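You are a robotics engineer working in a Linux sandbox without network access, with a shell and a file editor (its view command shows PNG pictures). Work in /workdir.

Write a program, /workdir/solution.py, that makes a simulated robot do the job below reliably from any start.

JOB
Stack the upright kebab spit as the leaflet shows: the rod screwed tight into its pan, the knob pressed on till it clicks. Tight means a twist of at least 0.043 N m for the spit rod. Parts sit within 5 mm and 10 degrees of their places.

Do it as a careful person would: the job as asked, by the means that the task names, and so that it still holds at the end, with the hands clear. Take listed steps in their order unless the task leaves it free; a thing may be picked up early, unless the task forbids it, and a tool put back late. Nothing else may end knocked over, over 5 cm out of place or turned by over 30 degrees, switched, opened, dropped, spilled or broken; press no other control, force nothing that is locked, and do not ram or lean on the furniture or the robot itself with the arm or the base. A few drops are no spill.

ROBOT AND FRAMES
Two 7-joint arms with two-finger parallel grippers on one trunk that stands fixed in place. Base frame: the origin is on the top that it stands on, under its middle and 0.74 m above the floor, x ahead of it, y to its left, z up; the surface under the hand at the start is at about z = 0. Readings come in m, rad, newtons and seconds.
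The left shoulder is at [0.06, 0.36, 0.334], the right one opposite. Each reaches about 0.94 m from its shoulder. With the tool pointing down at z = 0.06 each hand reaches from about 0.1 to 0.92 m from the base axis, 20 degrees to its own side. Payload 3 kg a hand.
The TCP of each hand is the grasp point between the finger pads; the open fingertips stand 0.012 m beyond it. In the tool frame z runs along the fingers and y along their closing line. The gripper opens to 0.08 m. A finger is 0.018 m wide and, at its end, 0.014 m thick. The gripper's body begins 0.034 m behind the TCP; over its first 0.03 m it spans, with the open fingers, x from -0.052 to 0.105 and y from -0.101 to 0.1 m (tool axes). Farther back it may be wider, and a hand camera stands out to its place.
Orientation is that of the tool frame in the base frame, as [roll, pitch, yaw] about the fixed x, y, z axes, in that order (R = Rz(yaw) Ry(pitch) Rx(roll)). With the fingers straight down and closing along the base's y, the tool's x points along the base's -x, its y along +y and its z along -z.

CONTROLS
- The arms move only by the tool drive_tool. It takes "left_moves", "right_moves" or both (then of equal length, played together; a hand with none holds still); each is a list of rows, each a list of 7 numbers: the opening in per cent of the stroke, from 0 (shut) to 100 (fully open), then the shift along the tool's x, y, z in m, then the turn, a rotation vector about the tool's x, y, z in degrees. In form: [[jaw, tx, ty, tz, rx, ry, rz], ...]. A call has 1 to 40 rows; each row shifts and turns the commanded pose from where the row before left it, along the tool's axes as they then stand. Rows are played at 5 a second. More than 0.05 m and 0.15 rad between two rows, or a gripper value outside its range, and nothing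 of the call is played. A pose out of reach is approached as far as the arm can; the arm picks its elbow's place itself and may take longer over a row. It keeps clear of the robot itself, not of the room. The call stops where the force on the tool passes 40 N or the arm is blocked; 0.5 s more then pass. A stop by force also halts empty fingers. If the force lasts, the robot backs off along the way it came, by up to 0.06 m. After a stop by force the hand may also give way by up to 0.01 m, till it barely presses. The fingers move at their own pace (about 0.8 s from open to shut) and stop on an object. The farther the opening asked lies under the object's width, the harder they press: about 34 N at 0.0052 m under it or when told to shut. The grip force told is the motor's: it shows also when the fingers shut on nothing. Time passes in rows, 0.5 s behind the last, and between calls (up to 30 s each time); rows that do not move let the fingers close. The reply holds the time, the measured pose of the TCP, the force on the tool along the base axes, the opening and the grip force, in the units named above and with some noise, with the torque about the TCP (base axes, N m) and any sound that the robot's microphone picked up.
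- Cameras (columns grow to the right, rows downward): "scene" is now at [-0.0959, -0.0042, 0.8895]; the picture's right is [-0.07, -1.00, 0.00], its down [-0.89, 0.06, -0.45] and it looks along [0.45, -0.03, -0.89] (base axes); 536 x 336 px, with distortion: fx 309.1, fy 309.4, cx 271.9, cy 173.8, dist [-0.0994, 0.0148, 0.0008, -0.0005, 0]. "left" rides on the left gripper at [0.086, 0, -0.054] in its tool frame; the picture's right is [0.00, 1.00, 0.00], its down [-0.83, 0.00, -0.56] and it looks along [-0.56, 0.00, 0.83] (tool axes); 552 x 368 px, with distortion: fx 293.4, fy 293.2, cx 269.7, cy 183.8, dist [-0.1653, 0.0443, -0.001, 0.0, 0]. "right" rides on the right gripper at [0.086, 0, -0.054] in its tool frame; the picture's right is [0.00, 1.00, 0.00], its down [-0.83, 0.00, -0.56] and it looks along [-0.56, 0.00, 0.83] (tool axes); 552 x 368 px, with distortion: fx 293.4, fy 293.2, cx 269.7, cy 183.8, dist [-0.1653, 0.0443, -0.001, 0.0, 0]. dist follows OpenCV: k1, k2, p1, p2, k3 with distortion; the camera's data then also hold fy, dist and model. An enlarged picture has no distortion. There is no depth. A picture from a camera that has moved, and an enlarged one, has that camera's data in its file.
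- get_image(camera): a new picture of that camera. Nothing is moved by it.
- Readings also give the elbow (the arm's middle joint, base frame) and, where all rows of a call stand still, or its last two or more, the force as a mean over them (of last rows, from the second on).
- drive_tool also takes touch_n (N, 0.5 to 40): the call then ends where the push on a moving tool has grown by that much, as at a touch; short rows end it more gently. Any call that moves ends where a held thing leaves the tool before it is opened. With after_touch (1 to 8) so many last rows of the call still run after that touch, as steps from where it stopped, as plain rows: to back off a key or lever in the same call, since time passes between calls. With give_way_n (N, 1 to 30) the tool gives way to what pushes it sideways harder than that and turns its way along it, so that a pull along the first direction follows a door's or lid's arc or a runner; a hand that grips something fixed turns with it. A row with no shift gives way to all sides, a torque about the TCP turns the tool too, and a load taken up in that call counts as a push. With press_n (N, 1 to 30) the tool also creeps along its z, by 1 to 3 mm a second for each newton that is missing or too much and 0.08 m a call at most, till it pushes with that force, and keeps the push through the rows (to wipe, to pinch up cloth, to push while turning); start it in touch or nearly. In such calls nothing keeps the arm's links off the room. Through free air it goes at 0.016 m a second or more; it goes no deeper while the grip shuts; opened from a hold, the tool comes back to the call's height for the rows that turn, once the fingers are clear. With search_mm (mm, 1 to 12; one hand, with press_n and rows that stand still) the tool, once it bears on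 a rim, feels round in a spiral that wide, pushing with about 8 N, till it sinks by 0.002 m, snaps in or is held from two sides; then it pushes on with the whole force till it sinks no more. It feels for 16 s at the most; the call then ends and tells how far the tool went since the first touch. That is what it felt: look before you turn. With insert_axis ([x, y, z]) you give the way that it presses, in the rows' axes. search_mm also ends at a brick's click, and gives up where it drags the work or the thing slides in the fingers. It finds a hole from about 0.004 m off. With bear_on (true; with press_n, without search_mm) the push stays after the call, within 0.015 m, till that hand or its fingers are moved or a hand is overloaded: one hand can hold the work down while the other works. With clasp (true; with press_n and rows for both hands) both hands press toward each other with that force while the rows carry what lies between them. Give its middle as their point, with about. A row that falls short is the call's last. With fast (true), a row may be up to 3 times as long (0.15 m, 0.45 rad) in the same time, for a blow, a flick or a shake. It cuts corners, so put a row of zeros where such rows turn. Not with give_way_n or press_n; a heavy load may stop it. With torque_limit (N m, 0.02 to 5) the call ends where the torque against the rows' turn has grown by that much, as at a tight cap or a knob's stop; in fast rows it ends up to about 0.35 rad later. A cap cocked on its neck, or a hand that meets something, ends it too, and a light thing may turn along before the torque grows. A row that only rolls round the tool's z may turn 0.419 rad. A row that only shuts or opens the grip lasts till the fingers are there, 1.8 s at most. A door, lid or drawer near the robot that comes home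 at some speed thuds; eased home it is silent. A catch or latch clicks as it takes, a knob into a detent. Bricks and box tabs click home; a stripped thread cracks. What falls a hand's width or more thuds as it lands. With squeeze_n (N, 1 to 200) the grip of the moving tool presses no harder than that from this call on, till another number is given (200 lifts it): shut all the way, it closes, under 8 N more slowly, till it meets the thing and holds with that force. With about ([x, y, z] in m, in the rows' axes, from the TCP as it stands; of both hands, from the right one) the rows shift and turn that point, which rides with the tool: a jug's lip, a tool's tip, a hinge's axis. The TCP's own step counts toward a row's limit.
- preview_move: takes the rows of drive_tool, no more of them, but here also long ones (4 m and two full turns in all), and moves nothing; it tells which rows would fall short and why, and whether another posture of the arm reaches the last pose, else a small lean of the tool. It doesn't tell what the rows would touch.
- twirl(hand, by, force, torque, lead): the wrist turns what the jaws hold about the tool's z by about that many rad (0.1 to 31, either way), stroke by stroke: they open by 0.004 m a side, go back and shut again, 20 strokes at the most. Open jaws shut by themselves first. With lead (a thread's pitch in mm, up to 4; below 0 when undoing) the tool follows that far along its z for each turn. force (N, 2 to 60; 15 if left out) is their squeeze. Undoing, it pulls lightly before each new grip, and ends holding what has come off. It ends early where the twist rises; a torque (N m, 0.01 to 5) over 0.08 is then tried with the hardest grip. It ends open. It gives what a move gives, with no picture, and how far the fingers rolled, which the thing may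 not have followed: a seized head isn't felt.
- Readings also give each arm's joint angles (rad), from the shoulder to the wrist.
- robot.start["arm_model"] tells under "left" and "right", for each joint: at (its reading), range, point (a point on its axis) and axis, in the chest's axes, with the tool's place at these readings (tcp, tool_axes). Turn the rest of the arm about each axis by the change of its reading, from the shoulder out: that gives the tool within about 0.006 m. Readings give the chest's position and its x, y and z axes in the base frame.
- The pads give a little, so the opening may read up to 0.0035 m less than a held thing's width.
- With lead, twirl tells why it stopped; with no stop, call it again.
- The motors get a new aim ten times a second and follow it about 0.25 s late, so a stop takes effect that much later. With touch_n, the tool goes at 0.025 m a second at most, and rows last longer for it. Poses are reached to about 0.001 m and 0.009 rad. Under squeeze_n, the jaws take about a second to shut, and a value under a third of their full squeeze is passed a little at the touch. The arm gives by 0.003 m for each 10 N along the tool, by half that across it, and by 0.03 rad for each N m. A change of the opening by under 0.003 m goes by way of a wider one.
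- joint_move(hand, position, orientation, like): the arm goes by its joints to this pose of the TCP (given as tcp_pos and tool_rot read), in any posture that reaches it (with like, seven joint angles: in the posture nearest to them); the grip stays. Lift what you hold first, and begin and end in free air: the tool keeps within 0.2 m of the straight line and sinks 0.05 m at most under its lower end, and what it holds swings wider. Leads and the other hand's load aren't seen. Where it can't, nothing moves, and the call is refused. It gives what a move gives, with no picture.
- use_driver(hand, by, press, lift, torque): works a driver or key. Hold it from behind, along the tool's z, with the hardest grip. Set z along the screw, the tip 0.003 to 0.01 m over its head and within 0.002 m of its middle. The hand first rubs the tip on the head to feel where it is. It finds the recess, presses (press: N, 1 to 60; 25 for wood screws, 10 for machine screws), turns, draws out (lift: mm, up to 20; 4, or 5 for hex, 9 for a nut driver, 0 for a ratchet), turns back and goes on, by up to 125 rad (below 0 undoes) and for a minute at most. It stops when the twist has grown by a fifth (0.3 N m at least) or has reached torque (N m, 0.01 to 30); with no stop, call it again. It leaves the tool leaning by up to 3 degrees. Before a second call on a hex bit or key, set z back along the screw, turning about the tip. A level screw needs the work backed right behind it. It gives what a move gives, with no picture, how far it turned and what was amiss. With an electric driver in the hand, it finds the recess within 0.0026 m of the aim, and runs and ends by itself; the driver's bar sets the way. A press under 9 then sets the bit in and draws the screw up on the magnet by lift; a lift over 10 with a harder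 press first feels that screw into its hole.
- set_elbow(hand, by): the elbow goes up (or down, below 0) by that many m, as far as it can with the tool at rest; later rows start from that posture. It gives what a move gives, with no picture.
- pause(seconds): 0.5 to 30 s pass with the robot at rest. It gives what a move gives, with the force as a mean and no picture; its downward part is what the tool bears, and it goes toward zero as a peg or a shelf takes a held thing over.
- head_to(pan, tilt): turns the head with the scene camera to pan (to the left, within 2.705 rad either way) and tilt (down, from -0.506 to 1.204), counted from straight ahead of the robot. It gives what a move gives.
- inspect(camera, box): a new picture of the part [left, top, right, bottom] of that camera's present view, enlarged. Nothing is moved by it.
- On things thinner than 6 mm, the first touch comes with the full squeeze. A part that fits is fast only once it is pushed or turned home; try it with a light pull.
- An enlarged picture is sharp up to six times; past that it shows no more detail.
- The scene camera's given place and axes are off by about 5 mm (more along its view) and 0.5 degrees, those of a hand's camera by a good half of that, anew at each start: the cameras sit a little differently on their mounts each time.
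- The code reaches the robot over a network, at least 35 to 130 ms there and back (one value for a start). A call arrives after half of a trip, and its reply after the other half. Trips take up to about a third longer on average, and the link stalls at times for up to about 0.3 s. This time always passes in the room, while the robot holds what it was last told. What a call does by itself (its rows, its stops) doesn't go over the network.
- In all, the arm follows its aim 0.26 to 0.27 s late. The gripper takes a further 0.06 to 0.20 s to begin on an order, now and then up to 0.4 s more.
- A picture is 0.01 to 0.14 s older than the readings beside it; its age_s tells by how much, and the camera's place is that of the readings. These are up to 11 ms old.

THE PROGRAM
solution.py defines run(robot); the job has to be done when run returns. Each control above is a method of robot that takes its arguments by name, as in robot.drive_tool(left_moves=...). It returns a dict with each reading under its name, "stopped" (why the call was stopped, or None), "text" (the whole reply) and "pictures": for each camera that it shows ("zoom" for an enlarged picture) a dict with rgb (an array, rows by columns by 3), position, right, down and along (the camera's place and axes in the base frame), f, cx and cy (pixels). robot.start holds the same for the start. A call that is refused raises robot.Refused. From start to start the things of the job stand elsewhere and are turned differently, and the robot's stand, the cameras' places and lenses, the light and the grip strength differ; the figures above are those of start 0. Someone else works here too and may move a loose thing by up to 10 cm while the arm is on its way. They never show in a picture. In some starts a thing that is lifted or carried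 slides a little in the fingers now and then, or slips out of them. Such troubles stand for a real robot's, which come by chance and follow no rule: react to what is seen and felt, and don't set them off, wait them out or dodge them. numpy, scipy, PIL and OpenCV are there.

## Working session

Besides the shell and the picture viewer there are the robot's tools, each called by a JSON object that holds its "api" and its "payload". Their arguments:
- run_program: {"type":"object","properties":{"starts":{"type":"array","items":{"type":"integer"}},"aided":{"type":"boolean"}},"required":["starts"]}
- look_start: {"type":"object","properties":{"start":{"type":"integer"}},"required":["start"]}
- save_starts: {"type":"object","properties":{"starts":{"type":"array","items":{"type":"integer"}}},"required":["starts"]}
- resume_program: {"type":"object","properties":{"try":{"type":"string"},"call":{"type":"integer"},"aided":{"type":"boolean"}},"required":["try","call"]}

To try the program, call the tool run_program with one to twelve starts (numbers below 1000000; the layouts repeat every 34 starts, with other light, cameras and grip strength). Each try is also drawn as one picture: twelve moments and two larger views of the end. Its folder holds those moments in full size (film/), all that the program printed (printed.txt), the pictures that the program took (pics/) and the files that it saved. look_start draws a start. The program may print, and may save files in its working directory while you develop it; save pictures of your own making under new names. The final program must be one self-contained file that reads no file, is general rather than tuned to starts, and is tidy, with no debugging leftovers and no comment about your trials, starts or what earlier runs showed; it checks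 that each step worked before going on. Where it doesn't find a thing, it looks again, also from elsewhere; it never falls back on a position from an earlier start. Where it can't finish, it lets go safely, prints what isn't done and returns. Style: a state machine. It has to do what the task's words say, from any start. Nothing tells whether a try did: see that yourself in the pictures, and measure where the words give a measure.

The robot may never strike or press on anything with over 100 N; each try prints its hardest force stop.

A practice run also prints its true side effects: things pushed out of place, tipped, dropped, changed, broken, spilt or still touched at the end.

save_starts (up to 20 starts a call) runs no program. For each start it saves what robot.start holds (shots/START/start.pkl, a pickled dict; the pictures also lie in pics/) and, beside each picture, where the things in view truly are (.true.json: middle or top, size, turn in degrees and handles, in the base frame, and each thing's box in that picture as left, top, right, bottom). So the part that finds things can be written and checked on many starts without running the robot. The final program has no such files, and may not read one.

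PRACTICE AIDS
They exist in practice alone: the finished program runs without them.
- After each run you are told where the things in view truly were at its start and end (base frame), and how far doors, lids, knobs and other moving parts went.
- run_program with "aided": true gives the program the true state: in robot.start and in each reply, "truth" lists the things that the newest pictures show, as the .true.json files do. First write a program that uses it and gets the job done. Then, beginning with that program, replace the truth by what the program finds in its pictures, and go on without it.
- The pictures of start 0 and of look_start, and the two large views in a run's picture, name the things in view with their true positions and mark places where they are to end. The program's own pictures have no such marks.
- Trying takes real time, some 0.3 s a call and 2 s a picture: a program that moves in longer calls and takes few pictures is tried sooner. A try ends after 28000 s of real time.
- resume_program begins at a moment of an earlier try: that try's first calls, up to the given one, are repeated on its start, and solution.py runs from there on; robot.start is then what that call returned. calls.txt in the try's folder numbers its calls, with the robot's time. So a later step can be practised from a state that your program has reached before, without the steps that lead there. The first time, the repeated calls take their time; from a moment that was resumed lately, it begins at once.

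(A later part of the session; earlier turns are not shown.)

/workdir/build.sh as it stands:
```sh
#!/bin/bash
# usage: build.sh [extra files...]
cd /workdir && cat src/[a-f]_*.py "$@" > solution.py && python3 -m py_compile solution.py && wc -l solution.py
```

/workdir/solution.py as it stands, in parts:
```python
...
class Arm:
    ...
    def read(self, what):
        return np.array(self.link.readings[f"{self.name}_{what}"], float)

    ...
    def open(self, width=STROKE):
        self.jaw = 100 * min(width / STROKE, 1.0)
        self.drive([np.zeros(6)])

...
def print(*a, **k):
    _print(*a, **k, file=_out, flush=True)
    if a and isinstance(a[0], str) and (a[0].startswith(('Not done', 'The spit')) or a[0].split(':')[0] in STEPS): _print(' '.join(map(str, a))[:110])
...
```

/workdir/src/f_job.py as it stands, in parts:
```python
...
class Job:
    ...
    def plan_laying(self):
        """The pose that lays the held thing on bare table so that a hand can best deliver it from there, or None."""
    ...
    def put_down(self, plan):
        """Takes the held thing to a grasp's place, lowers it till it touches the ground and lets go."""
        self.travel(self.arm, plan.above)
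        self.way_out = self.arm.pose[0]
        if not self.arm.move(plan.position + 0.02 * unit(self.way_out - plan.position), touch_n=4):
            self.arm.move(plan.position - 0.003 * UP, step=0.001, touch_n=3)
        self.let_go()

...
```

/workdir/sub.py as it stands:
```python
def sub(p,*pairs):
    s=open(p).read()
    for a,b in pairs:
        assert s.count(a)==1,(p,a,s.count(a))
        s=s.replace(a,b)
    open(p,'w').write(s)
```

```bash
cd /workdir && sed -n 1,360p src/f_job.py
```

```text
# ---------------------------------------------------------------- the job

# How far above its foot each thing is pinched, and how hard.
PINCH = dict.fromkeys(SLICES, 0.01) | {"knob": 0.014, "rod": 0.107}
SQUEEZE = dict.fromkeys(SLICES, 15) | {"knob": 200, "rod": 200}
PAD = 0.005    # the pinch lies this far beyond the TCP
PLAY = 0.016   # the fingers open this much wider than the thing
HOVER = 0.07
DETOUR = 100   # the cost of a grasp after which the thing has to be laid down and taken anew
# The tool's turns that are tried: about the thing's axis, and away from it (degrees).
YAWS = np.radians(np.arange(0, 360, 10))
LEANS = (0, -9, 9, -18, 18, -27, 27, -38, 38)
FALLEN_LEANS = (56, 64, 72, 90, -81, -90, -105, -117, -128)
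# The places off the usual one where a pinch is tried: across a thing, or along a fallen rod.
SHARES = (0, -0.4, 0.4, 0.7, 1)
ROD_SHARES = (0, 0.5, 1, 1.5, 2, 2.5, 3)
# The side steps that feel for a hole.
NUDGES = 0.0013 * np.array([(0, 0), (-1, 0), (1, 0), (0, 1), (0, -1), (-2, 0), (2, 0),
                            (1.2, 1.4), (-1.2, -1.4), (1.2, -1.4), (-1.2, 1.4)])
LOOSE_KINDS = SLICES + ("knob", "holder")
SEARCH_PLACES = [(0.25, 0.45), (0.5, 0.42), (0.45, 0.15), (0.17, 0.12), (0.17, -0.14), (0.48, -0.2), (0.3, -0.38)]
TIGHT_TORQUE = 1.5 * 0.043
THREAD_TURNS = 6
# A step is tried again where it fails or where its pictures make no sense, up to so many times.
TROUBLES = (Retry, ValueError, IndexError, cv2.error)
TROUBLES_PER_STEP = 16


def grid(*ranges):
    return [a.ravel() for a in np.meshgrid(*ranges)]


@dataclass
class Grasp:
    """The tool's pose for taking or leaving a part, and the posture to start from."""
    part: Part
    position: np.ndarray
    rotation: np.ndarray
    above: np.ndarray
    cost: float


class Job:
    """The state machine. Each state is a method that returns the next one."""

    def __init__(self, robot):
        self.link = Link(robot)
        self.arms = [Arm(self.link, "left"), Arm(self.link, "right")]
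        self.arm = self.eye = self.arms[0]   # the arm that works and the one that watches, mostly the same
        self.scene_gains = white_balance(robot.start["pictures"]["scene"])
        self.random = np.random.default_rng(0)
        self.room, self.table, self.pan = Room(), None, None
        self.things, self.rejected = [], []
        self.step = self.troubles = 0
        self.part = None          # the thing that is to be taken next
        self.views = []           # the pictures of it so far
        self.held = None          # the thing in the fingers, in the tool's axes
        self.last_grasp = None
        self.way_out = None       # where the hand came down from
        self.released = False     # this step's thing has left the fingers and may be on the spit
        self.turned = 0.0
        self.clicked = False

    def run(self):
        state = self.withdraw
        while state:
            try:
                state = state()
            except TROUBLES as trouble:
                print(f"{self.kind}: {trouble}")
                self.troubles += 1
                again = getattr(trouble, "state", None) or self.recover
                state = again if self.troubles <= TROUBLES_PER_STEP else self.give_up

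    # ---- what stands where

    @property
    def kind(self):
        return STEPS[min(self.step, len(STEPS) - 1)]

    @property
    def stack_top(self):
        return HUB_TOP + sum(SHAPES[kind][1] for kind in STEPS[:self.step] if kind in SLICES)

    def spit_posts(self):
        if self.pan is None or not (self.step or self.released):
            return []
        stack = self.stack_top + 0.018 * self.released * (self.kind in SLICES)
        return [(*self.pan.centre[:2], 0.03, stack), (*self.pan.centre[:2], 0.013, SPIT_TOP + 0.015)]

    def hides(self, eye, points):
        """Which points the leaflet, a wall or the spit hides from the eye."""
        hidden = self.room.hides(eye, points)
        for x, y, radius, top in self.spit_posts():
            for height in np.arange(points[..., 2].max(), min(top + 0.005, eye[2]), 0.01):
                rays = points + (eye - points) * (height - points[..., 2:]) / (eye[2] - points[..., 2:])
                hidden |= np.linalg.norm(rays[..., :2] - (x, y), axis=-1) < radius + 0.008
        return hidden

    def see(self, views, area=WORK_AREA, least=0.4):
        """(score, thing) for what lies on the table. The rod is in its holder, or else where it fell on its way."""
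        found = find_things(views, self.hides, LOOSE_KINDS, area, least)
        if self.kind != "rod":
            return found
        if self.last_grasp:
            way = np.array([self.last_grasp.position[:2], self.pan.centre[:2]])
            score, rod = Map(views, way.min(0) - 0.2, way.max(0) + 0.2, 0.014, self.hides).find_rod()
            if score > 0.7 and self.promising(rod):
                return found + [(score, rod)]
        return found + [(score, Part.standing("rod", thing.centre, ROD_FOOT_IN_HOLDER))
                        for score, thing in found if thing.kind == "holder"]

    def promising(self, thing):
        """Whether it is of the kind wanted and has not already proved to be something else."""
        return thing.kind == self.kind and all(thing.distance(other) > 0.04 for other in self.rejected)

    def note(self, found):
        """Takes what was found as the things on the table, each once; what lies far from the leaflet comes last."""
        self.things, far_right = [], self.room.leaflet_sides[0] - 0.17
        for _, thing in sorted(found, key=lambda f: 3 * max(far_right - f[1].centre[1], 0) - f[0]):
            rivals = [other for other in self.things if (other.kind == "rod") == (thing.kind == "rod")]
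            if all(thing.distance(other) > 0.03 for other in rivals):
                self.things.append(thing)

    def replace_part(self, part):
        self.things = [thing for thing in self.things if thing is not self.part] + [part] * (part is not None)
        self.part = part

    def ground(self, part, points):
        """How high the ground is under points round a part. What does not show the table's colour counts as a board."""
        heights = np.zeros(points.shape[:-1])
        if self.views:
            flat = (points * [1, 1, 0]).reshape(len(points), -1, 3)
            pixels = [view.project(flat) for view in self.views]
            table = [paint("table", view.sample(p)) * view.inside(p) for view, p in zip(self.views, pixels)]
            heights = BOARD_TOP * (np.max(table, 0) < 0.5).reshape(heights.shape)
        for x, y, radius, top in [thing.post() for thing in self.things if thing is not part]:
            heights = np.maximum(heights, top * (np.linalg.norm(points[..., :2] - (x, y), axis=-1) < radius + 0.003))
        from_pan = np.linalg.norm(points[..., :2] - self.pan.centre[:2], axis=-1)
        return np.maximum(heights, HUB_TOP * ((from_pan < 0.032) | (np.abs(from_pan - 0.081) < 0.01)))

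    # ---- moving about

    def other(self, arm):
        return self.arms[arm is self.arms[0]]

    def planner(self, arm, without=None, spit=True, other_rests=False):
        other = self.other(arm)
        posts = [thing.post() for thing in self.things + [self.pan] if thing and thing is not without]
        return Planner(arm.chain, self.room, posts + self.spit_posts() * spit,
                       other.chain.balls(REST if other_rests else other.posture, self.load(other))[:2])

    def load(self, arm):
        """Balls round the arm's fingers and what they hold."""
        return FINGER_BALLS + (self.held.balls() if self.held and arm is self.arm else [])

    def variety(self):
        """Extra costs by the tool's yaw, so that a new try comes from a new side."""
        return 2 * min(self.troubles, 2) * (1 + np.cos(YAWS - self.random.uniform(0, 2 * np.pi)))

    def travel(self, arm, goal):
        if np.abs(arm.posture - goal).max() < 0.03:
            return
        legs = self.planner(arm).path(arm.posture, goal, self.load(arm))
        if legs is None:
            raise Retry(f"there is no clear path for the {arm.name} arm")
        for leg in legs:
            stopped = arm.go(leg)
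            if stopped:
                raise Retry(stopped)

    def take_over(self, arm):
        """Makes this arm the working one and sends the other one to rest."""
        self.travel(self.other(arm), REST)
        self.arm = self.eye = arm

    def park(self):
        self.travel(self.eye, REST)
        self.travel(self.arm, REST)
        self.take_over(self.arm)

    def rise(self):
        """Goes back up the way that the hand came down."""
        place, self.way_out = self.way_out, None
        stopped = place is not None and self.arm.move(place)
        if stopped:
            raise Retry(stopped)

    def view_posture(self, point, distance, not_from=()):
        """A posture for the watching arm to look at a point from another side than the places given, or None."""
        yaws, leans = grid(YAWS, np.radians([0, -15, -30, 15]))
        rotations = pointing_down(yaws, leans)
        place, gaze = self.eye.camera()
        positions = point - rotations @ (place + distance * gaze)
        costs = np.maximum(-3 * leans, 9 * leans) + np.resize(self.variety(), len(yaws))
        for place in not_from:
            costs += 12 * np.maximum(0.75 - np.linalg.norm(rotations @ gaze - unit(point - place), axis=1), 0)
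        for _, _, q in self.planner(self.eye).postures(positions, rotations, costs, self.eye.posture, FINGER_BALLS):
            return q
        return None

    def face(self, point, distance, not_from=()):
        q = self.view_posture(point, distance, not_from)
        if q is None:
            raise Retry("there is no posture to look from")
        self.travel(self.eye, q)

    # ---- measuring

    def measure_pan(self):
        view = self.eye.look(self.pan.centre, 0.11)
        bare = ("silhouette", "line") if self.step == 0 else ("silhouette",)
        pan = fit_pan(view, self.pan, bare)
        if pan is None:
            raise Retry("the pan is not where it was")
        self.pan = pan

    def measure_part(self):
        """Takes one more picture of the part and fits it to all of them."""
        self.views.append(self.arm.look(self.part.centre, 0.08 if self.kind == "rod" else 0.055))
        part, support = fit_loose(self.views, self.part)
        if support.mean() < 0.53 or support.min() < 0.3:
            self.rejected.append(self.part)
            raise Retry("it is not where it seemed to be")
        self.replace_part(part)

    def measure_held(self, reach=0.02):
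        part = self.held.out_of(*self.arm.pose)
        if self.kind == "rod":
            part = fit_held_rod(self.eye.look(part.at(0), 0.045), part, self.arm.pose[0], reach)
        else:
            part = fit_held(self.arm.look(part.centre, 0.04), part)
        if part is None:
            raise Retry("it does not show in the fingers as it should")
        self.held = part.into(*self.arm.pose)

    # ---- planning grasps and deliveries

    def delivery_heights(self, held):
        """How low the held thing's foot goes over the pan, and where it hovers before."""
        if held.kind == "rod":
            return ROD_FOOT_LOOSE, HUB_TOP + 0.035
        if held.kind == "knob":
            return KNOB_FOOT_HOME, SPIT_TOP + 0.04
        room_under_palm = (PALM + held.at(0)[2]) / max(-held.axis[2], 0.3)
        return max(self.stack_top + 0.002, SPIT_TOP + 0.004 - room_under_palm), SPIT_TOP + 0.04

    def plan_delivery(self, arm, held):
        """(cost, posture) with the held thing upright over the pan and free to sink to its place, or None."""
        low, high = self.delivery_heights(held)
        rotations = pointing_down(YAWS) @ swing(held.axis, -UP)
        positions = np.append(self.pan.centre[:2], high) - rotations @ held.at(0)
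        planner, drop = self.planner(arm, spit=False, other_rests=True), UP * (high - low)
        costs = self.variety()
        if not any(planner.postures(positions - drop, rotations, costs, arm.posture)):
            return None
        for cost, _, q in planner.postures(positions, rotations, costs, arm.posture, pull=0.1):
            if planner.follow(q, -drop) is not None:
                return cost, q
        for cost, _, q in planner.postures(positions - drop, rotations, costs, arm.posture, pull=0.1):
            above = planner.follow(q, drop)
            if above is not None:
                return cost, above
        return None

    def grasp_poses(self, part, on_spit):
        """Positions and rotations of the tool for pinching the part with the fingertips clear, and their costs."""
        leans = (0,) if on_spit else FALLEN_LEANS if part.fallen else LEANS
        shares = ROD_SHARES if part.fallen_rod else (0,) if on_spit or part.standing_rod else SHARES
        leans, shares, yaws = grid(np.radians(leans), shares, part.heading + YAWS)
        frames = swing(UP, part.axis) @ pointing_down(yaws)
        rotations = frames @ turn("y", -leans)
        aside = 0.028 * frames[..., 2] if part.fallen_rod else 0.62 * part.radius * frames[..., 0]
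        positions = part.at(PINCH[part.kind]) + shares[:, None] * aside - PAD * rotations[..., 2]
        if part.kind == "knob" and not part.fallen:
            positions += 0.01 * (leans > math.radians(20))[:, None] * UP
        across = np.outer((-1, 1), part.radius + np.array([0.005, 0.013, 0.022]))
        tips = positions[:, None] + np.stack(grid((-0.009, 0, 0.009), across, FINGERTIP), -1) @ transposed(rotations)
        lack = np.maximum(self.ground(part, tips) + 0.002 - tips[..., 2], 0).max(1)
        positions += UP * np.minimum(lack, 0.008 if part.fallen_rod else 0.0028)[:, None]
        costs = 5 * np.abs(leans) + 7 * np.minimum(shares ** 2, 1) + 500 * lack + np.resize(self.variety(), len(yaws))
        if part.fallen_rod:
            costs[(np.abs(rotations[:, 2, 1]) > 0.1) | (lack > 0.018)] = np.inf
        return positions, rotations, costs, list(zip(leans, shares))

    def plan_grasp(self, arm, part, on_spit=False):
        """The best grasp that this arm can also deliver; else one that can take the part elsewhere; or None."""
        positions, rotations, costs, grips = self.grasp_poses(part, on_spit)
        planner = self.planner(arm, without=part, spit=not on_spit, other_rests=True)
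        deliveries, makeshift = {}, None
        for cost, k, q in planner.postures(positions, rotations, costs, arm.posture, pull=0.1):
            if grips[k] not in deliveries:
                deliveries[grips[k]] = self.plan_delivery(arm, part.into(positions[k], rotations[k]))
            delivery = deliveries[grips[k]]
            if not delivery and (makeshift or on_spit or part.standing_rod):
                continue
            for way in (UP,) if part.kind == "rod" or on_spit else (-rotations[k, :, 2], UP):
                above = planner.follow(q, way * HOVER)
                if above is not None and delivery:
                    return Grasp(part, positions[k], rotations[k], above, cost + delivery[0])
                if above is not None:
                    makeshift = Grasp(part, positions[k], rotations[k], above, cost + DETOUR)
        return makeshift

    def best_grasp(self, part, on_spit=False, loyalty=0.5):
        """The arm that can best take the part, and its grasp. Where neither can, the nearer arm and None."""
        plans = [(arm, self.plan_grasp(arm, part, on_spit)) for arm in self.arms]
        return min(((arm, plan) for arm, plan in plans if plan), default=(self.arms[int(part.centre[1] < 0)], None),
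                   key=lambda choice: choice[1].cost + loyalty * (choice[0] is not self.arm))

    def plan_laying(self):
        """The pose that lays the held thing on bare table so that a hand can best deliver it from there, or None."""
        places, bare = self.table.bare_places()
        numbers, yaws = grid(np.argsort(-bare)[:60], YAWS[::3])
        rotations = turn("z", yaws) @ self.last_grasp.rotation
        as_taken = self.held.out_of(self.last_grasp.position, self.last_grasp.rotation)
        positions = places[numbers] + UP * (as_taken.post()[3] - as_taken.centre[2]) - rotations @ self.held.centre
        costs = 30 * (1 - bare[numbers]) + 10 * np.linalg.norm(places[numbers] - self.pan.centre, axis=1)
        costs += self.random.uniform(0, 3, len(costs))
        planner, plans = self.planner(self.arm), []
        options = planner.postures(positions + UP * HOVER, rotations, costs, self.arm.posture, pull=0.1)
        for cost, k, q in itertools.islice(options, 10):
            lying = self.held.out_of(positions[k], rotations[k])
            _, grasp = self.best_grasp(lying)
            if grasp and grasp.cost < DETOUR and planner.follow(q, -UP * HOVER) is not None:
                plans.append(Grasp(lying, positions[k], rotations[k], q, cost + grasp.cost))
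        return min(plans, key=lambda plan: plan.cost, default=None)

    # ---- handling

    def hover(self, plan):
        self.travel(self.arm, plan.above)
        self.arm.open(2 * plan.part.radius + PLAY)
        self.way_out = self.arm.pose[0]

    def close_on(self, plan, part):
        """Comes down on the part, which may lie a little aside of the plan's, and grips it.

        Beside a fallen rod the fingertips feel for the ground.
        """
        deeper, step = (0.007, 0.001) if part.fallen_rod else (0, 0.002)
        position = plan.position + part.centre - plan.part.centre
        self.way_out = self.way_out + part.centre - plan.part.centre
        touched = (self.arm.move(position + 0.012 * unit(self.way_out - position), plan.rotation, touch_n=4)
                   or self.arm.move(position - deeper * UP, plan.rotation, step, touch_n=3))
        if np.linalg.norm(self.arm.pose[0] - position) > (0.007 if touched else 0.004) + deeper:
            raise Retry("the fingers do not get down to it")
        if touched:
            self.arm.shift(UP * 0.001)
        self.arm.shut(SQUEEZE[part.kind])
        if not self.arm.holds(part):
            self.rejected += [] if part.fallen else [part]
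            raise Retry("the fingers did not close on it")
        self.held = part.into(*self.arm.pose)
        self.held.centre[1] = 0

    def hover_on_spit(self, part):
        """Brings a hand straight above a thing on the pan's axis. Returns the grasp and the thing, placed anew."""
```

```bash
cd /workdir && sed -n 361,700p src/f_job.py
```

```text
        self.views = []
        arm, plan = self.best_grasp(part, on_spit=True, loyalty=2)
        if plan is None:
            raise Retry("neither hand can reach it on the spit")
        self.take_over(arm)
        self.hover(plan)
        before = self.pan.centre
        self.measure_pan()
        return plan, part.moved(np.append(self.pan.centre - before, np.zeros(3)))

    @property
    def foot_height(self):
        return self.held.out_of(*self.arm.pose).at(0)[2]

    def lower_to(self, height, aside=(0, 0), **options):
        """Brings the held thing upright over the pan's middle with its foot at that height. Tells if it was stopped."""
        rotation = self.arm.pose[1]
        if angle_between(rotation @ self.held.axis, UP) > math.radians(1):
            rotation = swing(rotation @ self.held.axis, UP) @ rotation
        across = rotation[:2, 1] @ [[0, -1], [1, 0]], rotation[:2, 1]
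        foot = np.append(self.pan.centre[:2] + np.dot(aside, across), height)
        stopped = self.arm.move(foot - rotation @ self.held.at(0), rotation, **options)
        if not self.arm.holds(self.held):
            raise Retry("it slipped from the fingers")
        return stopped

    def sink_to(self, height, aside):
        """Lowers the held thing gently, going on after a mere graze. Tells if it was held up."""
        before = np.inf
        while self.lower_to(height, aside, step=0.002, touch_n=3):
            if self.foot_height > before - 0.0005:
                return True
            before = self.foot_height
        return False

    def feel_in(self, heights, deep_enough):
        """Lowers the held thing by those heights. Where it catches, tries a little to each side; returns which."""
        wide = 1
        for nudge in NUDGES:
            self.lower_to(heights[0], wide * nudge, touch_n=5)
            for height in heights[1:]:
                if self.sink_to(height, wide * nudge):
                    break
            caught = self.foot_height
            if caught < deep_enough:
                return wide * nudge
            if not nudge.any() and self.kind in SLICES and caught > SPIT_TOP - 0.005:
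                wide = 2.5
            heights = [caught + 0.004] + [height for height in heights if height < caught]
            self.arm.shift(UP * 0.004)
        raise Retry("it does not go in")

    def let_go(self):
        self.arm.open(2 * self.held.radius + PLAY)
        self.held, self.released = None, True
        self.way_out = self.arm.pose[0] * [1, 1, 0] + UP * self.way_out[2]
        self.take_over(self.arm)
        self.rise()

    def put_down(self, plan):
        """Takes the held thing to a grasp's place, lowers it till it touches the ground and lets go."""
        self.travel(self.arm, plan.above)
        self.way_out = self.arm.pose[0]
        if not self.arm.move(plan.position + 0.02 * unit(self.way_out - plan.position), touch_n=4):
            self.arm.move(plan.position - 0.003 * UP, step=0.001, touch_n=3)
        self.let_go()

    def next_step(self):
        self.step, self.troubles, self.released, self.rejected = self.step + 1, 0, False, []
        return self.choose if self.step < len(STEPS) else self.finish

    # ---- states

    def withdraw(self):
        """Draws each hand straight to its own side, clear of the window beside the table."""
        for arm in self.arms[::-1]:
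            x, y, z = arm.pose[0]
            if y > arm.chain.shoulder[1]:
                arm.move(np.array([x, max(arm.chain.shoulder[1], y - 0.25), z + 0.05]))
        return self.survey

    def survey(self):
        """Looks over the table with the head's camera."""
        self.park()
        self.link.call("head_to", pan=0.0, tilt=1.15)
        whole = View(self.link.call("get_image", camera="scene")["pictures"]["scene"], self.scene_gains)
        tiles = [View(self.link.call("inspect", camera="scene", box=box)["pictures"]["zoom"], self.scene_gains)
                 for box in tile_boxes(whole)]
        if self.pan is None:
            self.room = read_room(whole)
        for _, pan in find_things(tiles, self.room.hides, ["pan"])[:1]:
            if self.pan is None or pan.distance(self.pan) > 0.02:
                self.pan = pan
        self.table = Map(tiles, *WORK_AREA, 0.0, self.hides)
        self.note(self.see(tiles))
        return self.choose

    def search(self):
        """Sweeps the table with the hands' cameras for what the head's camera does not show."""
        found, pans = [], []
        for x, y in SEARCH_PLACES:
            self.take_over(self.arms[y < 0])
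            q = self.view_posture(np.array([x, y, 0.0]), 0.36)
            if q is not None:
                self.travel(self.eye, q)
                views = [self.eye.look()]
                found += self.see(views)
                pans += [] if self.pan else find_things(views, self.hides, ["pan"])
        self.pan = max(pans, key=lambda f: f[0])[1] if pans else self.pan
        self.note(found)
        self.rejected = []
        if self.pan is None or not any(thing.kind == self.kind for thing in self.things):
            raise Retry("it is nowhere to be seen")
        return self.choose

    def choose(self):
        """Decides what to do next from what is known."""
        if self.held:
            return self.carry
        if self.released:
            return self.verify
        wanted = [thing for thing in self.things if self.promising(thing)]
        if self.pan is None or not wanted:
            return self.search
        if not all(arm.calibrated for arm in self.arms):
            return self.calibrate
        self.part, self.views = wanted[0], []
        self.take_over(self.best_grasp(self.part)[0])
        return self.examine

    def calibrate(self):
        """Finds how a hand's camera sits on its mount, from four pictures of the pan."""
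        self.take_over(next(arm for arm in self.arms[::-1] if not arm.calibrated))
        views = []
        for distance in (0.26, 0.15, 0.21, 0.18):
            self.face(self.pan.at(HUB_TOP), distance, [view.position for view in views])
            views.append(self.arm.look(self.pan.centre, 0.12))
        pan, support = fit(views, self.pan, FLAT, WIDEST, mount_spread=[0.003] * 3 + [0.005] * 3)
        if support.min() < 0.45:
            raise Retry("the pictures of the pan do not agree")
        self.pan, self.arm.mount_error, self.arm.calibrated = pan, views[0].mount_error, True
        return self.choose

    def examine(self):
        """Looks at the part from two sides, to be sure of its kind and to find its pose."""
        distance = 0.22 if self.kind == "rod" else 0.18
        self.face(self.part.centre, distance)
        self.views = [self.arm.look(self.part.centre, 0.1)]
        area = self.part.centre[:2] + np.array([[-0.16], [0.16]])
        seen = [thing for _, thing in self.see(self.views, area, 0.25)]
        self.things = [next((s for s in seen if s.kind == thing.kind and s.distance(thing) < 0.04), thing)
                       if thing is not self.part else thing for thing in self.things]
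        same = [s for s in seen
                if s.kind == self.kind and s.fallen == self.part.fallen and s.distance(self.part) < 0.045]
        if not same:
            self.rejected.append(self.part)
            raise Retry("it is not where it seemed to be")
        self.replace_part(same[0])
        for _ in range(2 if self.part.fallen_rod else 1):
            self.face(self.part.centre, distance, [view.position for view in self.views])
            self.measure_part()
        return self.grasp

    def grasp(self):
        """Measures the part once more from right above it, takes it and lifts it."""
        arm, plan = self.best_grasp(self.part, loyalty=4)
        if plan is None:
            self.rejected.append(self.part)
            raise Retry("neither hand can take it")
        if arm is not self.arm:
            self.take_over(arm)
            self.views = self.views[-1:]
        self.hover(plan)
        self.measure_part()
        if angle_between(self.part.axis, plan.part.axis) > math.radians(8):
            raise Retry("it lies otherwise than it seemed to", self.grasp)
        self.close_on(plan, self.part)
        self.last_grasp = plan
        self.replace_part(None)
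        self.rise()
        return self.carry

    def carry(self):
        """Brings the held thing over the pan and measures both; with the other hand's camera if this hand lies flat."""
        plan = self.plan_delivery(self.arm, self.held)
        if plan is None:
            raise Retry("it cannot be brought over the pan as it is held", self.lay_down)
        self.travel(self.arm, plan[1])
        if not self.arm.holds(self.held):
            raise Retry("it slipped from the fingers")
        position, rotation = self.arm.pose
        self.way_out = position
        if angle_between(rotation[:, 2], -UP) > math.radians(48):
            self.eye = self.other(self.arm)
            behind_hand = position - np.outer((0.05, 0.15), rotation[:, 2])
            self.face(self.pan.at(HUB_TOP), 0.33, [*behind_hand, self.pan.at(0.3)])
        self.measure_pan()
        self.measure_held()
        return {"rod": self.seat_rod, "knob": self.set_knob}.get(self.kind, self.thread_slice)

    def lay_down(self):
        """Lays the held thing on bare table, or else puts it back, to take it anew."""
        self.views = []
        plan = not self.last_grasp.part.standing_rod and self.plan_laying() or self.last_grasp
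        self.put_down(plan)
        self.last_grasp, self.released, self.rejected = plan, False, []
        return self.survey

    def seat_rod(self):
        """Feels for the hub's top beside the hole, sights the thread again and sets it into the hole."""
        beside = (0, 0.012)
        if not (self.lower_to(HUB_TOP + 0.008, beside, touch_n=3)
                or self.lower_to(HUB_TOP - 0.012, beside, step=0.002, touch_n=3)):
            raise Retry("it does not meet the pan's hub")
        self.held.centre += self.held.axis * (HUB_TOP - self.foot_height)
        self.arm.shift(UP * 0.004)
        self.measure_held(0.012)
        view = self.eye.look(self.pan.at(HUB_TOP), 0.03)
        pan, (support,) = fit([view], self.pan, FLAT, NARROW, sorts=("line", "hole"))
        if support < 0.35:
            raise Retry("the pan's hole is not where it was")
        self.pan = pan
        self.feel_in([HUB_TOP + 0.003, ROD_FOOT_LOOSE - 0.004], HUB_TOP - 0.003)
        self.way_out = self.arm.pose[0] + UP * HOVER
        self.let_go()
        return self.screw_rod

    def screw_rod(self):
        """Takes the rod again from straight above and turns it in till it is tight."""
        self.close_on(*self.hover_on_spit(Part.standing("rod", self.pan.centre, ROD_FOOT_LOOSE)))
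        arm, rod, self.held = self.arm, self.held, None
        for _ in range(8):
            reply = self.link.call("twirl", hand=arm.name, by=12, force=15, torque=TIGHT_TORQUE, lead=1.0)
            self.turned += float(reply["fingers rolled"])
            position, rotation = arm.pose
            arm.open(PLAY)
            arm.move(np.append(self.pan.centre[:2], max(position[2], 0.116)), swing(rotation[:, 2], -UP) @ rotation)
            if "twist" in (reply["stopped"] or ""):
                break
        arm.shut(200)
        tight = "torque grew" in (arm.drive([[0, 0, 0, 0, 0, 4]] * 6, torque_limit=TIGHT_TORQUE)["stopped"] or "")
        arm.open(2 * rod.radius + PLAY)
        hub = self.pan.at(HUB_TOP)
        bared = find_thread(arm.look(hub, 0.03), hub, 0.005) is not None
        if tight and bared and self.turned < 2 * np.pi * (THREAD_TURNS - 1):
            self.link.call("twirl", hand=arm.name, by=-2 * np.pi, force=30)
            self.turned -= 2 * np.pi
            raise Retry("its thread binds before it is home")
        if not tight:
            raise Retry("it does not come tight")
        self.rise()
        return self.next_step()

    def thread_slice(self):
        """Lowers the slice over the spit's tip and shoulder as far as the hand can go, and lets it slide down."""
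        aside = self.feel_in([SPIT_TOP + 0.005, SPIT_SHOULDER + 0.006, SPIT_SHOULDER - 0.008], SPIT_SHOULDER - 0.004)
        self.lower_to(self.delivery_heights(self.held)[0], aside, step=0.004, touch_n=6)
        before = self.pan
        self.measure_pan()
        if self.pan.distance(before) > 0.005:
            raise Retry("the pan has been moved")
        self.pan = before
        self.let_go()
        return self.verify

    def set_knob(self):
        """Sets the knob loosely over the spit's tip."""
        aside = self.feel_in([SPIT_TOP + 0.005, KNOB_FOOT_HOME + 0.008], KNOB_FOOT_HOME + 0.011)
        self.sink_to(KNOB_FOOT_HOME + 0.003, aside)
        self.let_go()
        return self.verify

    def press_knob(self):
        """Presses the knob down with the shut fingertips till it clicks or sits firm at its full depth."""
        plan, knob = self.hover_on_spit(Part.standing("knob", self.pan.centre, KNOB_FOOT_HOME))
        home = knob.at(knob.height + FINGERTIP)
        self.arm.shut(SQUEEZE["knob"])
        self.arm.move(home + 0.012 * UP, plan.rotation, touch_n=3)
        self.link.sound = None
        for force in (4, 8, 14):
            pressed = self.arm.move(home - 0.009 * UP, plan.rotation, step=0.002, touch_n=force)
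            if self.link.sound == "snap":
                break
        self.clicked = self.link.sound == "snap" or bool(pressed) and abs(self.arm.pose[0][2] - home[2]) < 0.0025
        self.rise()
        if not self.clicked:
            raise Retry("it does not click")
        return self.verify

    def verify(self):
        """Looks whether this step's thing sits in its place on the spit."""
        home = {"rod": ROD_FOOT_LOOSE, "knob": KNOB_FOOT_HOME}.get(self.kind, self.stack_top)
        self.face(self.pan.at(0.09), 0.22)
        self.measure_pan()
        view = self.arm.look(self.pan.at((home + SPIT_TOP + 0.015) / 2), 0.07)
        part = fit_on_spit(view, self.kind, self.pan, home)
        if part is None:
            self.released = self.clicked = False
            raise Retry("it is not on the spit")
        if self.kind == "rod":
            return self.screw_rod
        if part.at(0)[2] > home + 0.006:
            self.close_on(*self.hover_on_spit(part))
            self.released = self.clicked = False
            raise Retry("it sits too high", self.set_knob if self.kind == "knob" else self.thread_slice)
        return self.press_knob if self.kind == "knob" and not self.clicked else self.next_step()

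    def recover(self):
        """Gets the hand clear, keeping what it holds, and starts again from a look over the table."""
        if self.held and not self.arm.holds(self.held):
            self.held, self.released = None, True
        if not self.held and self.arm.jaw == 0:
            self.arm.open(2 * SHAPES[self.kind][0] + PLAY)
        if self.way_out is not None and self.arm.pose[0][2] < self.way_out[2] - 0.01:
            self.rise()
        self.way_out = None
        return self.survey

    def finish(self):
        self.clear_hands()
        print("The spit is stacked.")

    def give_up(self):
        self.clear_hands()
        print("Not done:", ", ".join(STEPS[self.step:]))

    def clear_hands(self):
        """Puts a held thing back where it came from and sends the arms to rest, as far as that works."""
        with contextlib.suppress(*TROUBLES):
            self.recover()
            if self.held:
                self.put_down(self.last_grasp)
            self.park()


def run(robot):
    Job(robot).run()
```

```bash
cd /workdir && cat brief.py && python3 brief.py 061 | grep -v TOUCH | cut -c1-220 | head -120
```

```text
"""brief.py RUNPREFIX : only the unusual lines of each log"""
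import sys,glob,re
for d in sorted(glob.glob(f'/workdir/runs/{sys.argv[1]}*')):
    print('==',d.split('/')[-1]); hov=[]
    for l in open(d+'/log.txt'):
        l=l.rstrip(); nums=lambda k:[float(x) for x in re.search(k+r'=?\s?\[([^\]]*)\]',l).group(1).split()] if re.search(k+r'=?\s?\[([^\]]*)\]',l) else []
        show=True
        if 'HOVER' in l: w=l.split(); hov.append(f"{w[1][:3]}:{w[2][0]}{w[3][5:]}"); show=float(w[4][5:])>6
        elif 'THINGS' in l or 'fingers rolled: 12.0' in l or re.match(r'\d+s ',l): show=bool(re.search(r's (search|finish|give_up)|cpu=\d\d',l))
        elif 'fit_pan calibrate' in l: show=False
        elif 'fit_' in l and 'None' not in l:
            s=nums(' s'); e=nums('err'); dd=nums(' d'); tip=nums('tip')
            show=(s and min(s)<.65) or (e and max(map(abs,e))>2.9) or (dd and max(map(abs,dd))>3) or (tip and max(map(abs,tip))>4) or bool(re.search(r'tilt [1-9]\d',l))
        elif l.startswith('  IN'): show='[0. 0.]' not in l
        elif 'twist at' in l or 'torque grew' in l or 'snap' in l or 'The spit is' in l: show=False
        elif '[seat_rod]' in l and 'TOUCH' in l: show=False
        elif 'REFUSED' in l: show=False; hov.append('R')
        if show: print('  ',re.sub(r'\s+',' ',l)[:210])
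    print('  ',' '.join(hov))
== 061_start1051
    IN onion [-1.3 0. ] foot 0.1217 [-1.8 0.3]
    HOVER lemon left lean=-18 cost=9.0 z=0.0155
   656s finish knob left pics=90 cpu=0.0
   rod:r0 rod:r0 oni:r0 pat:r0 tom:r0 pat:r0 zuc:r0 pat:l3 R R R lem:l-18 kno:l0 kno:l0
== 061_start1082
    [carry] joint_move t=314.0 p=[ 0.4058 -0.0428 0.23 ] F=[-0.6 -0.1 0.1] w=0.0358 foot=0.2081 [ 26.4 -24.3] stopped (left hand): the held thing left the tool ['heard: thud']
   onion: stopped (left hand): the held thing left the tool; the commanded pose is now the measured one
    fit_on_spit None
   onion: it is not on the spit
   379s search onion right pics=44 cpu=4.4
    fit_loose onion [ 0.4308 -0.0367 0.011 ] tilt 0.0 s=[0.32 0.39] err [ 8.8 -2.7 -10. ] tilt 162
   onion: it is not where it seemed to be
   443s search onion right pics=58 cpu=4.4
    fit_loose onion [ 0.435 -0.0361 0.0124] tilt 8.1 s=[0.34 0.4 ] err [13. -2.1 -8.6] tilt 162
   onion: it is not where it seemed to be
   501s search onion right pics=72 cpu=4.1
    fit_loose onion [ 0.4207 -0.0337 0.0217] tilt 16.9 s=[0.75 0.84] err [-1.3 0.3 0.7] tilt 162
    HOVER onion left lean=13 cost=10.6 z=0.0172
    fit_loose onion [ 0.4207 -0.0338 0.0215] tilt 17.0 s=[0.75 0.83 0.84] err [-1.3 0.2 0.5] tilt 162
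   onion: the fingers do not get down to it
   575s search onion right pics=87 cpu=4.3
    fit_loose onion [ 0.435 -0.0304 0.0147] tilt 4.7 s=[0.34 0.37] err [13. 3.6 -6.3] tilt 162
   onion: it is not where it seemed to be
   629s search onion right pics=101 cpu=4.5
    fit_loose onion [ 0.4341 -0.0409 0.0132] tilt 0.0 s=[0.28 0.37] err [12.1 -6.9 -7.8] tilt 162
   onion: it is not where it seemed to be
   697s search onion right pics=115 cpu=5.1
    fit_loose onion [ 0.4335 -0.0439 0.0165] tilt 0.0 s=[0.29 0.35] err [11.5 -9.9 -4.5] tilt 162
   onion: it is not where it seemed to be
   758s search onion right pics=129 cpu=5.0
    fit_loose onion [ 0.4207 -0.0341 0.0222] tilt 17.2 s=[0.79 0.86] err [-1.3 -0.1 1.2] tilt 162
    HOVER onion left lean=-25 cost=11.0 z=0.0168
    fit_loose onion [ 0.4207 -0.0339 0.022 ] tilt 17.7 s=[0.76 0.87 0.88] err [-1.3 0.1 1. ] tilt 162
    fit_held d=[ 1.5 0.1 -0.8] tip=[0.7 0.5] s=[0.84] err [-0.1 -1.3 1.8] tilt 179
    fit_on_spit dz=1.2 s=[0.8] err [-0.9 -0.1 1.2] tilt 180
    fit_held d=[-0.8 0.4 0.2] tip=[-0.5 -0.9] s=[0.62] err [-0.9 0.3 0.2] tilt 0
   1161s finish knob left pics=195 cpu=0.0
   rod:l0 rod:l0 R oni:l0 R oni:l13 oni:l-25 pat:r0 tom:r0 pat:r-18 zuc:l0 pat:l0 lem:l0 kno:l0 kno:l0
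== 061_start1091
    IN rod [1.3 0. ] foot 0.0147 [-0.3 0.6]
    fit_loose onion [ 0.3247 -0.1032 0.0134] tilt 13.4 s=[0.9 0.89] err [-1.3 -0.2 0.4] tilt 14
    fit_loose onion [ 0.3247 -0.1033 0.0134] tilt 13.5 s=[0.9 0.89 0.86] err [-1.3 -0.3 0.4] tilt 14
    fit_held d=[-1. 0.2 -0.4] tip=[5.4 0.5] s=[0.74] err [-0.8 0.7 1. ] tilt 0
    fit_loose tomato [ 0.2314 -0.1295 0.0123] tilt 13.4 s=[0.86 0.83] err [0.4 0.5 0.3] tilt 13
    fit_loose tomato [ 0.2314 -0.1295 0.0123] tilt 13.3 s=[0.86 0.84 0.81] err [0.4 0.5 0.3] tilt 13
   661s finish knob left pics=88 cpu=0.0
   rod:r-9 rod:r0 oni:r13 pat:r0 tom:l13 pat:l0 R R R zuc:l0 pat:l-18 lem:l0 kno:l0 kno:l0
== 061_start1096
    HOVER patty left lean=-18 cost=6.5 z=0.0153
   659s finish knob left pics=90 cpu=0.0
   rod:r0 rod:r0 oni:l0 pat:l-18 R R tom:l0 pat:r0 zuc:r0 pat:l0 lem:l0 kno:l0 kno:l0
== 061_start1140
    fit_loose onion [ 0.3241 -0.1713 0.0146] tilt 15.5 s=[0.9 0.89] err [1.1 0.7 0.6] tilt 16
    fit_loose onion [ 0.3241 -0.1713 0.0146] tilt 15.5 s=[0.89 0.87 0.85] err [1.1 0.7 0.6] tilt 16
    fit_loose knob [ 0.1713 -0.0431 0.0157] tilt 0.0 s=[0.85 0.81 0.17] err [ 32.3 -62.1 0.7] tilt 0
   knob: it is not where it seemed to be
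   709s finish knob right pics=96 cpu=0.0
   rod:r0 rod:r0 oni:r15 pat:r0 R tom:l0 R pat:r-9 R R R zuc:l0 R R R pat:l0 lem:r18 kno:r0 kno:r0 kno:r0
== 061_start1141
    fit_loose patty [0.1772 0.2204 0.0141] tilt 11.7 s=[0.86 0.9 ] err [0.2 0.4 0.1] tilt 11
    fit_loose patty [0.1772 0.2204 0.0141] tilt 11.6 s=[0.86 0.89 0.84] err [0.2 0.4 0.1] tilt 11
    fit_loose lemon [ 0.4481 -0.1885 0.0113] tilt 11.1 s=[0.88 0.88] err [-0.9 0.5 0.3] tilt 11
    fit_loose lemon [ 0.4481 -0.1884 0.0113] tilt 11.3 s=[0.87 0.88 0.87] err [-0.9 0.6 0.3] tilt 11
   665s finish knob right pics=90 cpu=0.0
   rod:r0 rod:r0 oni:l0 pat:l0 tom:l0 pat:r0 zuc:r0 pat:r3 lem:r10 kno:r0 kno:r0
== 061_start1146
    IN patty [-1.3 0. ] foot 0.1227 [ 0.8 -1.5]
    HOVER lemon left lean=-18 cost=12.2 z=0.0158
   697s finish knob left pics=88 cpu=0.0
   rod:r0 rod:r0 oni:r0 pat:l-18 tom:l0 pat:l0 zuc:l0 pat:r0 lem:l-18 kno:l-9 kno:l0
== 061_start1149
    HOVER rod left lean=-9 cost=6.5 z=0.1119
    [seat_rod] drive_tool t=116.0 p=[0.1712 0.1702 0.1957] F=[-0.6 -0.1 -0.5] w=0.0241 ['left hand out of reach, approached as far as the arm can: row 5 (row 5: joint 5, 6 at its end (1 is at the shoulder); short 
    fit_loose onion [ 0.4667 -0.1748 0.0125] tilt 10.5 s=[0.87 0.89] err [0.7 1.2 0.5] tilt 11
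    fit_loose onion [ 0.4667 -0.1749 0.0126] tilt 10.6 s=[0.86 0.89 0.9 ] err [0.7 1.1 0.6] tilt 11
    HOVER patty left lean=18 cost=6.2 z=0.0161
    [thread_slice] drive_tool t=503.4 p=[0.1714 0.169 0.1245] F=[-0.3 0.3 -0.4] w=0.0543 foot=0.1073 [0.4 0.8] ["left hand out of reach, approached as far as the arm can: row 5 (row 5: the arm would meet the robot
   605s search patty right pics=69 cpu=4.9
    HOVER patty left lean=18 cost=7.1 z=0.0157
    fit_loose lemon [ 0.4059 -0.0061 0.0141] tilt 18.7 s=[0.84 0.91] err [-0.1 0.9 0.1] tilt 19
    fit_loose lemon [ 0.406 -0.0063 0.0143] tilt 18.8 s=[0.84 0.9 0.87] err [-0. 0.7 0.3] tilt 19
   765s finish knob right pics=95 cpu=0.0
   R R R R R R R R R R R R R R R R R rod:l-9 R R rod:r0 oni:r-10 pat:r9 tom:r0 pat:l18 zuc:r0 R pat:l18 lem:r18 kno:r0 kno:r0
== 061_start1153
   391s search tomato right pics=47 cpu=4.3
    HOVER lemon left lean=-18 cost=9.1 z=0.0157
   654s finish knob left pics=97 cpu=0.0
   rod:r0 rod:r0 oni:r0 pat:r0 tom:r0 pat:r0 zuc:r0 pat:l6 R R R lem:l-18 kno:l0 kno:l0
== 061_start1157
    fit_loose patty [0.4852 0.2468 0.0149] tilt 12.5 s=[0.86 0.85] err [ 0.2 0.8 -0.1] tilt 13
    fit_loose patty [0.4852 0.2469 0.0149] tilt 12.1 s=[0.85 0.85 0.82] err [ 0.2 0.9 -0.1] tilt 13
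    fit_held d=[-0.1 0.2 -0.4] tip=[0.1 0.6] s=[0.63] err [0.3 0.3 1. ] tilt 0
   605s finish knob right pics=88 cpu=0.0
   rod:l0 rod:l0 oni:r-9 pat:r0 tom:r0 pat:r12 zuc:r0 pat:r0 lem:r0 kno:r0 kno:r0
== 061_start131
    [grasp] drive_tool t=84.4 p=[0.3838 0.3248 0.1887] F=[0.5 0.5 0.4] w=0.0002 foot=0.0776 [ 37.7 377.4] stopped in row 7 (right hand): the held thing left the tool []
   rod: stopped in row 7 (right hand): the held thing left the tool; the commanded pose is now the measured one
    fit_on_spit None
   rod: it is not on the spit
    fit_loose rod [0.4035 0.3995 0.024 ] tilt 113.2 s=[0.96 0.99] err [ 2.5 1.5 -2. ] tilt 111
    fit_loose rod [0.4023 0.4004 0.0267] tilt 111.9 s=[0.96 0.94 0.94] err [1.3 2.4 0.7] tilt 111
    HOVER rod right lean=5 cost=122.0 z=-0.0088
    fit_loose rod [0.4024 0.4006 0.0266] tilt 111.8 s=[0.96 0.94 0.94 0.93] err [1.4 2.6 0.6] tilt 111
   rod: it cannot be brought over the pan as it is held
    fit_loose rod [0.1927 0.0581 0.0038] tilt 90.6 s=[0.99 0.97] err [-0.3 0.1 -0.2] tilt 90
    fit_loose rod [0.1927 0.058 0.0039] tilt 89.4 s=[0.99 0.97 0.96] err [-0.3 0. -0.1] tilt 90
    HOVER rod right lean=25 cost=11.9 z=0.0135
    fit_loose rod [0.1926 0.058 0.004 ] tilt 89.2 s=[0.99 0.97 0.96 0.97] err [-0.4 -0. 0. ] tilt 90
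    fit_held_rod d=[-3.8 -6.7 0.7] err [ 2. -0.2 -0.4] tilt 3
    fit_held d=[0.7 0.3 5.6] tip=[-0.3 0.5] s=[0.82] err [ 1.2 -0.6 0.1] tilt 1
    IN patty [-1.3 0. ] foot 0.1225 [ 0.1 -1.3]
    HOVER patty left lean=-18 cost=6.1 z=0.0159
    [grasp] drive_tool t=696.2 p=[0.2255 0.0649 0.0798] F=[ 0.6 0.3 -0.4] w=0.0643 stopped in row 3 (left hand): the arm was blocked (arm near the robot's body) []
   patty: stopped in row 3 (left hand): the arm was blocked (arm near the robot's body); the commanded pose is now the measured one
    HOVER patty left lean=-18 cost=6.5 z=0.0158
   865s finish knob right pics=130 cpu=0.0
   rod:r0 rod:r5 rod:r25 R rod:r0 oni:l0 pat:l0 tom:l0 pat:r0 zuc:l0 pat:l-18 R R R R pat:l-18 lem:r0 kno:r0 kno:r0
== 061_start64
    fit_loose patty [0.0983 0.1569 0.0145] tilt 11.4 s=[0.88 0.83] err [-0.7 0.9 0.5] tilt 11
```

```bash
cd /workdir && ls runs | tail -14 && cat dev_log.py && df -h . | tail -1
```

```text
060_start160
060_start161
061_start1051
061_start1082
061_start1091
061_start1096
061_start1140
061_start1141
061_start1146
061_start1149
061_start1153
061_start1157
061_start131
061_start64


# ---- development harness (not part of the final program)
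import pickle, sys, time
np.set_printoptions(precision=4, suppress=True, linewidth=190)
LOG = []; JOB = [None]; TRUTH = [[]]; STATE = ['']
NAMES = {'spit drip pan': 'pan', 'onion slice': 'onion', 'kefta patty': 'patty', 'tomato slice': 'tomato', 'zucchini slice': 'zucchini',
         'lemon slice': 'lemon', 'spit rod': 'rod', 'spit knob': 'knob', 'rod holder': 'holder'}
_out = open('log.txt', 'w'); _print = print
def print(*a, **k):
    _print(*a, **k, file=_out, flush=True)
    if a and isinstance(a[0], str) and (a[0].startswith(('Not done', 'The spit')) or a[0].split(':')[0] in STEPS): _print(' '.join(map(str, a))[:110])
_call = Link.call
def _logged(self, control, **arguments):
    try: reply = _call(self, control, **arguments)
    except Retry as e:
        print('    REFUSED', STATE[0], e, arguments.get('position')); raise
    job = JOB[0]
    if 'truth' in reply: TRUTH[0] = reply['truth']
    if reply.get('pictures'):
        cam = arguments['camera']; pic = list(reply['pictures'].values())[0]
        arm = {a.name: a for a in job.arms}.get(cam)
        LOG.append(dict(state=STATE[0], kind=job.kind, step=job.step, cam=cam, control=control, pic={k: v for k, v in pic.items() if k != 'rgb'},
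                        tool=arm and arm.pose, width=arm and float(arm.read('width')), truth=reply.get('truth'), mount=arm and arm.mount_error,
                        part=job.part and (job.part.centre, job.part.axis), held=job.held and (job.held.centre, job.held.axis), pan=job.pan and job.pan.centre))
    extra = [l for l in reply['text'].split('\n') if not l.startswith(('left_', 'right_', 'chest', 'head pan', 'clock', 'truth', 'stops so far', 'hardest press', 'stopped')) and 'joints allow' not in l and l.strip()]
    if not reply.get('pictures') and (reply.get('stopped') or extra):
        a = job.arm
        print(f"    [{STATE[0]}] {control} t={reply['clock']} p={a.pose[0]} F={a.read('force')} w={a.read('width')}", f'foot={job.foot_height:.4f} {((job.held.out_of(*a.pose).at(0) - job.pan.centre)[:2] * 1000).round(1)}' if job.held else '', (reply.get('stopped') or '').split('; the commanded')[0].replace('the force on the tool changed by as much as was asked', 'TOUCH')[:140], [e[:140] for e in extra])
    return reply
Link.call = _logged
def _wrap(name):
    f = getattr(Job, name)
    def g(self, *a, **k):
        STATE[0] = name; t0 = time.process_time()
        try: return f(self, *a, **k)
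        finally:
            if name in ('survey', 'search', 'calibrate', 'screw_rod', 'verify', 'recover', 'finish') or time.process_time() - t0 > 8: print(f"{self.link.readings['clock']:.0f}s {name} {self.kind} {self.arm.name} pics={len(LOG)} cpu={time.process_time() - t0:.1f}")
    setattr(Job, name, g)
for _n in 'withdraw survey search calibrate choose examine grasp lift raise_rod carry seat_rod screw_rod thread_slice set_knob press_knob verify recover lay_down finish give_up'.split():
    if hasattr(Job, _n): _wrap(_n)
def _true(kind, near):
    c = [t for t in TRUTH[0] if NAMES.get(t['name']) == kind]
    if not c: return ''
    t = min(c, key=lambda t: np.linalg.norm(np.subtract(t['centre'], near)))
    return f"err {((near - t['centre']) * 1000).round(1)} tilt {t['tilt']}"
def _spy(name, show):
    f = globals()[name]
    def g(*a, **k):
        r = f(*a, **k); print('      ' + name, show(r, *a)); return r
    globals()[name] = g
_fit = fit; LAST = [None]
def fit(*a, **k):
    r = _fit(*a, **k); r[0].support = r[1].round(2); return r
def _tilt(p): return round(math.degrees(angle_between(p.axis, UP)), 1)
_spy('fit_loose', lambda r, v, g: f"{g.kind} {r[0].centre} tilt {_tilt(r[0])} s={r[1].round(2)} {_true(g.kind, r[0].centre)}")
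_spy('fit_pan', lambda r, v, g, s: r and f"{STATE[0]} d={((r.centre - g.centre)[:2] * 1000).round(1)} s={r.support} {_true('pan', r.centre)}")
_spy('fit_held', lambda r, v, g: r and f"d={(v.tool[1].T @ (r.at(0) - g.at(0)) * 1000).round(1)} tip={np.degrees(v.tool[1].T @ (r.axis - g.axis))[:2].round(1)} s={r.support} {_true(g.kind, r.centre)}")
_spy('fit_held_rod', lambda r, v, g, f, reach: r and f"d={(v.tool[1].T @ (r.at(0) - g.at(0)) * 1000).round(1)} {_true(g.kind, r.centre)}")
_spy('fit_on_spit', lambda r, v, k, p, low: r and f"dz={(r.at(0)[2] - low) * 1000:.1f} s={r.support} {_true(k, r.centre)}")
_hover = Job.hover
def _hover_logged(self, plan):
    print(f"  HOVER {plan.part.kind} {self.arm.name} lean={math.degrees(math.asin(plan.rotation[2, 0])):.0f} cost={plan.cost:.1f} z={plan.position[2] - plan.part.at(0)[2]:.4f}"); return _hover(self, plan)
Job.hover = _hover_logged
_note = Job.note
def _note_logged(self, found):
    print('  THINGS', ' '.join(f"{t.kind[:3]} {s:.2f} {t.centre[:2].round(2)}" for s, t in found if t.kind != 'knob' or s > .72)); return _note(self, found)
Job.note = _note_logged
_feel = Job.feel_in
def _feel_logged(self, *a):
    r = _feel(self, *a); print('  IN', self.kind, (r * 1000).round(1), f'foot {self.foot_height:.4f}', ((self.held.out_of(*self.arm.pose).at(0) - self.pan.centre)[:2] * 1000).round(1)); return r
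Job.feel_in = _feel_logged
def run(robot):
    JOB[0] = Job(robot); TRUTH[0] = robot.start.get('truth', [])
    try: JOB[0].run()
    finally: pickle.dump(LOG, open('log.pkl', 'wb'))
/dev/vda        252G  2.7G   79G   4% /
```

```bash
cd /workdir && python3 - <<'E'
from sub import sub
sub('src/f_job.py',
("""        plan = not self.last_grasp.part.standing_rod and self.plan_laying() or self.last_grasp
        self.put_down(plan)
        self.last_grasp, self.released, self.rejected = plan, False, []
""","""        plan = self.last_grasp
        if not plan.part.standing_rod:
            plan = self.plan_laying() or plan
        self.put_down(plan)
        self.last_grasp, self.released, self.rejected = plan, False, []
"""))
E
./build.sh && awk 'length>120' solution.py | wc -l && (python3 -m pyflakes solution.py 2>&1 | head) ; python3 - <<'E'
import ast,re,collections
s=open('/workdir/solution.py').read()
t=ast.parse(s)
names=set()
for n in ast.walk(t):
    if isinstance(n,(ast.FunctionDef,ast.ClassDef)): names.add(n.name)
    if isinstance(n,ast.Name) and isinstance(n.ctx,ast.Store): names.add(n.id)
    if isinstance(n,ast.Attribute) and isinstance(n.ctx,ast.Store): names.add(n.attr)
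    if isinstance(n,ast.alias): names.add(n.asname or n.name)
    if isinstance(n,ast.arg): names.add(n.arg)
print([n for n in sorted(names) if len(re.findall(r'\b'+re.escape(n)+r'\b',s))<2])
print(re.findall(r'.*\b(?:truth|open\(.*[\'"]|pickle|trial|debug|TODO).*',s))
E
cp solution.py tmp/final_062.py; python3 -c "print([(n,n%34) for n in range(2000,2040)])"
```

```text
1680 solution.py
0
python3.13: No module named pyflakes
[]
[]
[(2000, 28), (2001, 29), (2002, 30), (2003, 31), (2004, 32), (2005, 33), (2006, 0), (2007, 1), (2008, 2), (2009, 3), (2010, 4), (2011, 5), (2012, 6), (2013, 7), (2014, 8), (2015, 9), (2016, 10), (2017, 11), (2018, 12), (2019, 13), (2020, 14), (2021, 15), (2022, 16), (2023, 17), (2024, 18), (2025, 19), (2026, 20), (2027, 21), (2028, 22), (2029, 23), (2030, 24), (2031, 25), (2032, 26), (2033, 27), (2034, 28), (2035, 29), (2036, 30), (2037, 31), (2038, 32), (2039, 33)]
```

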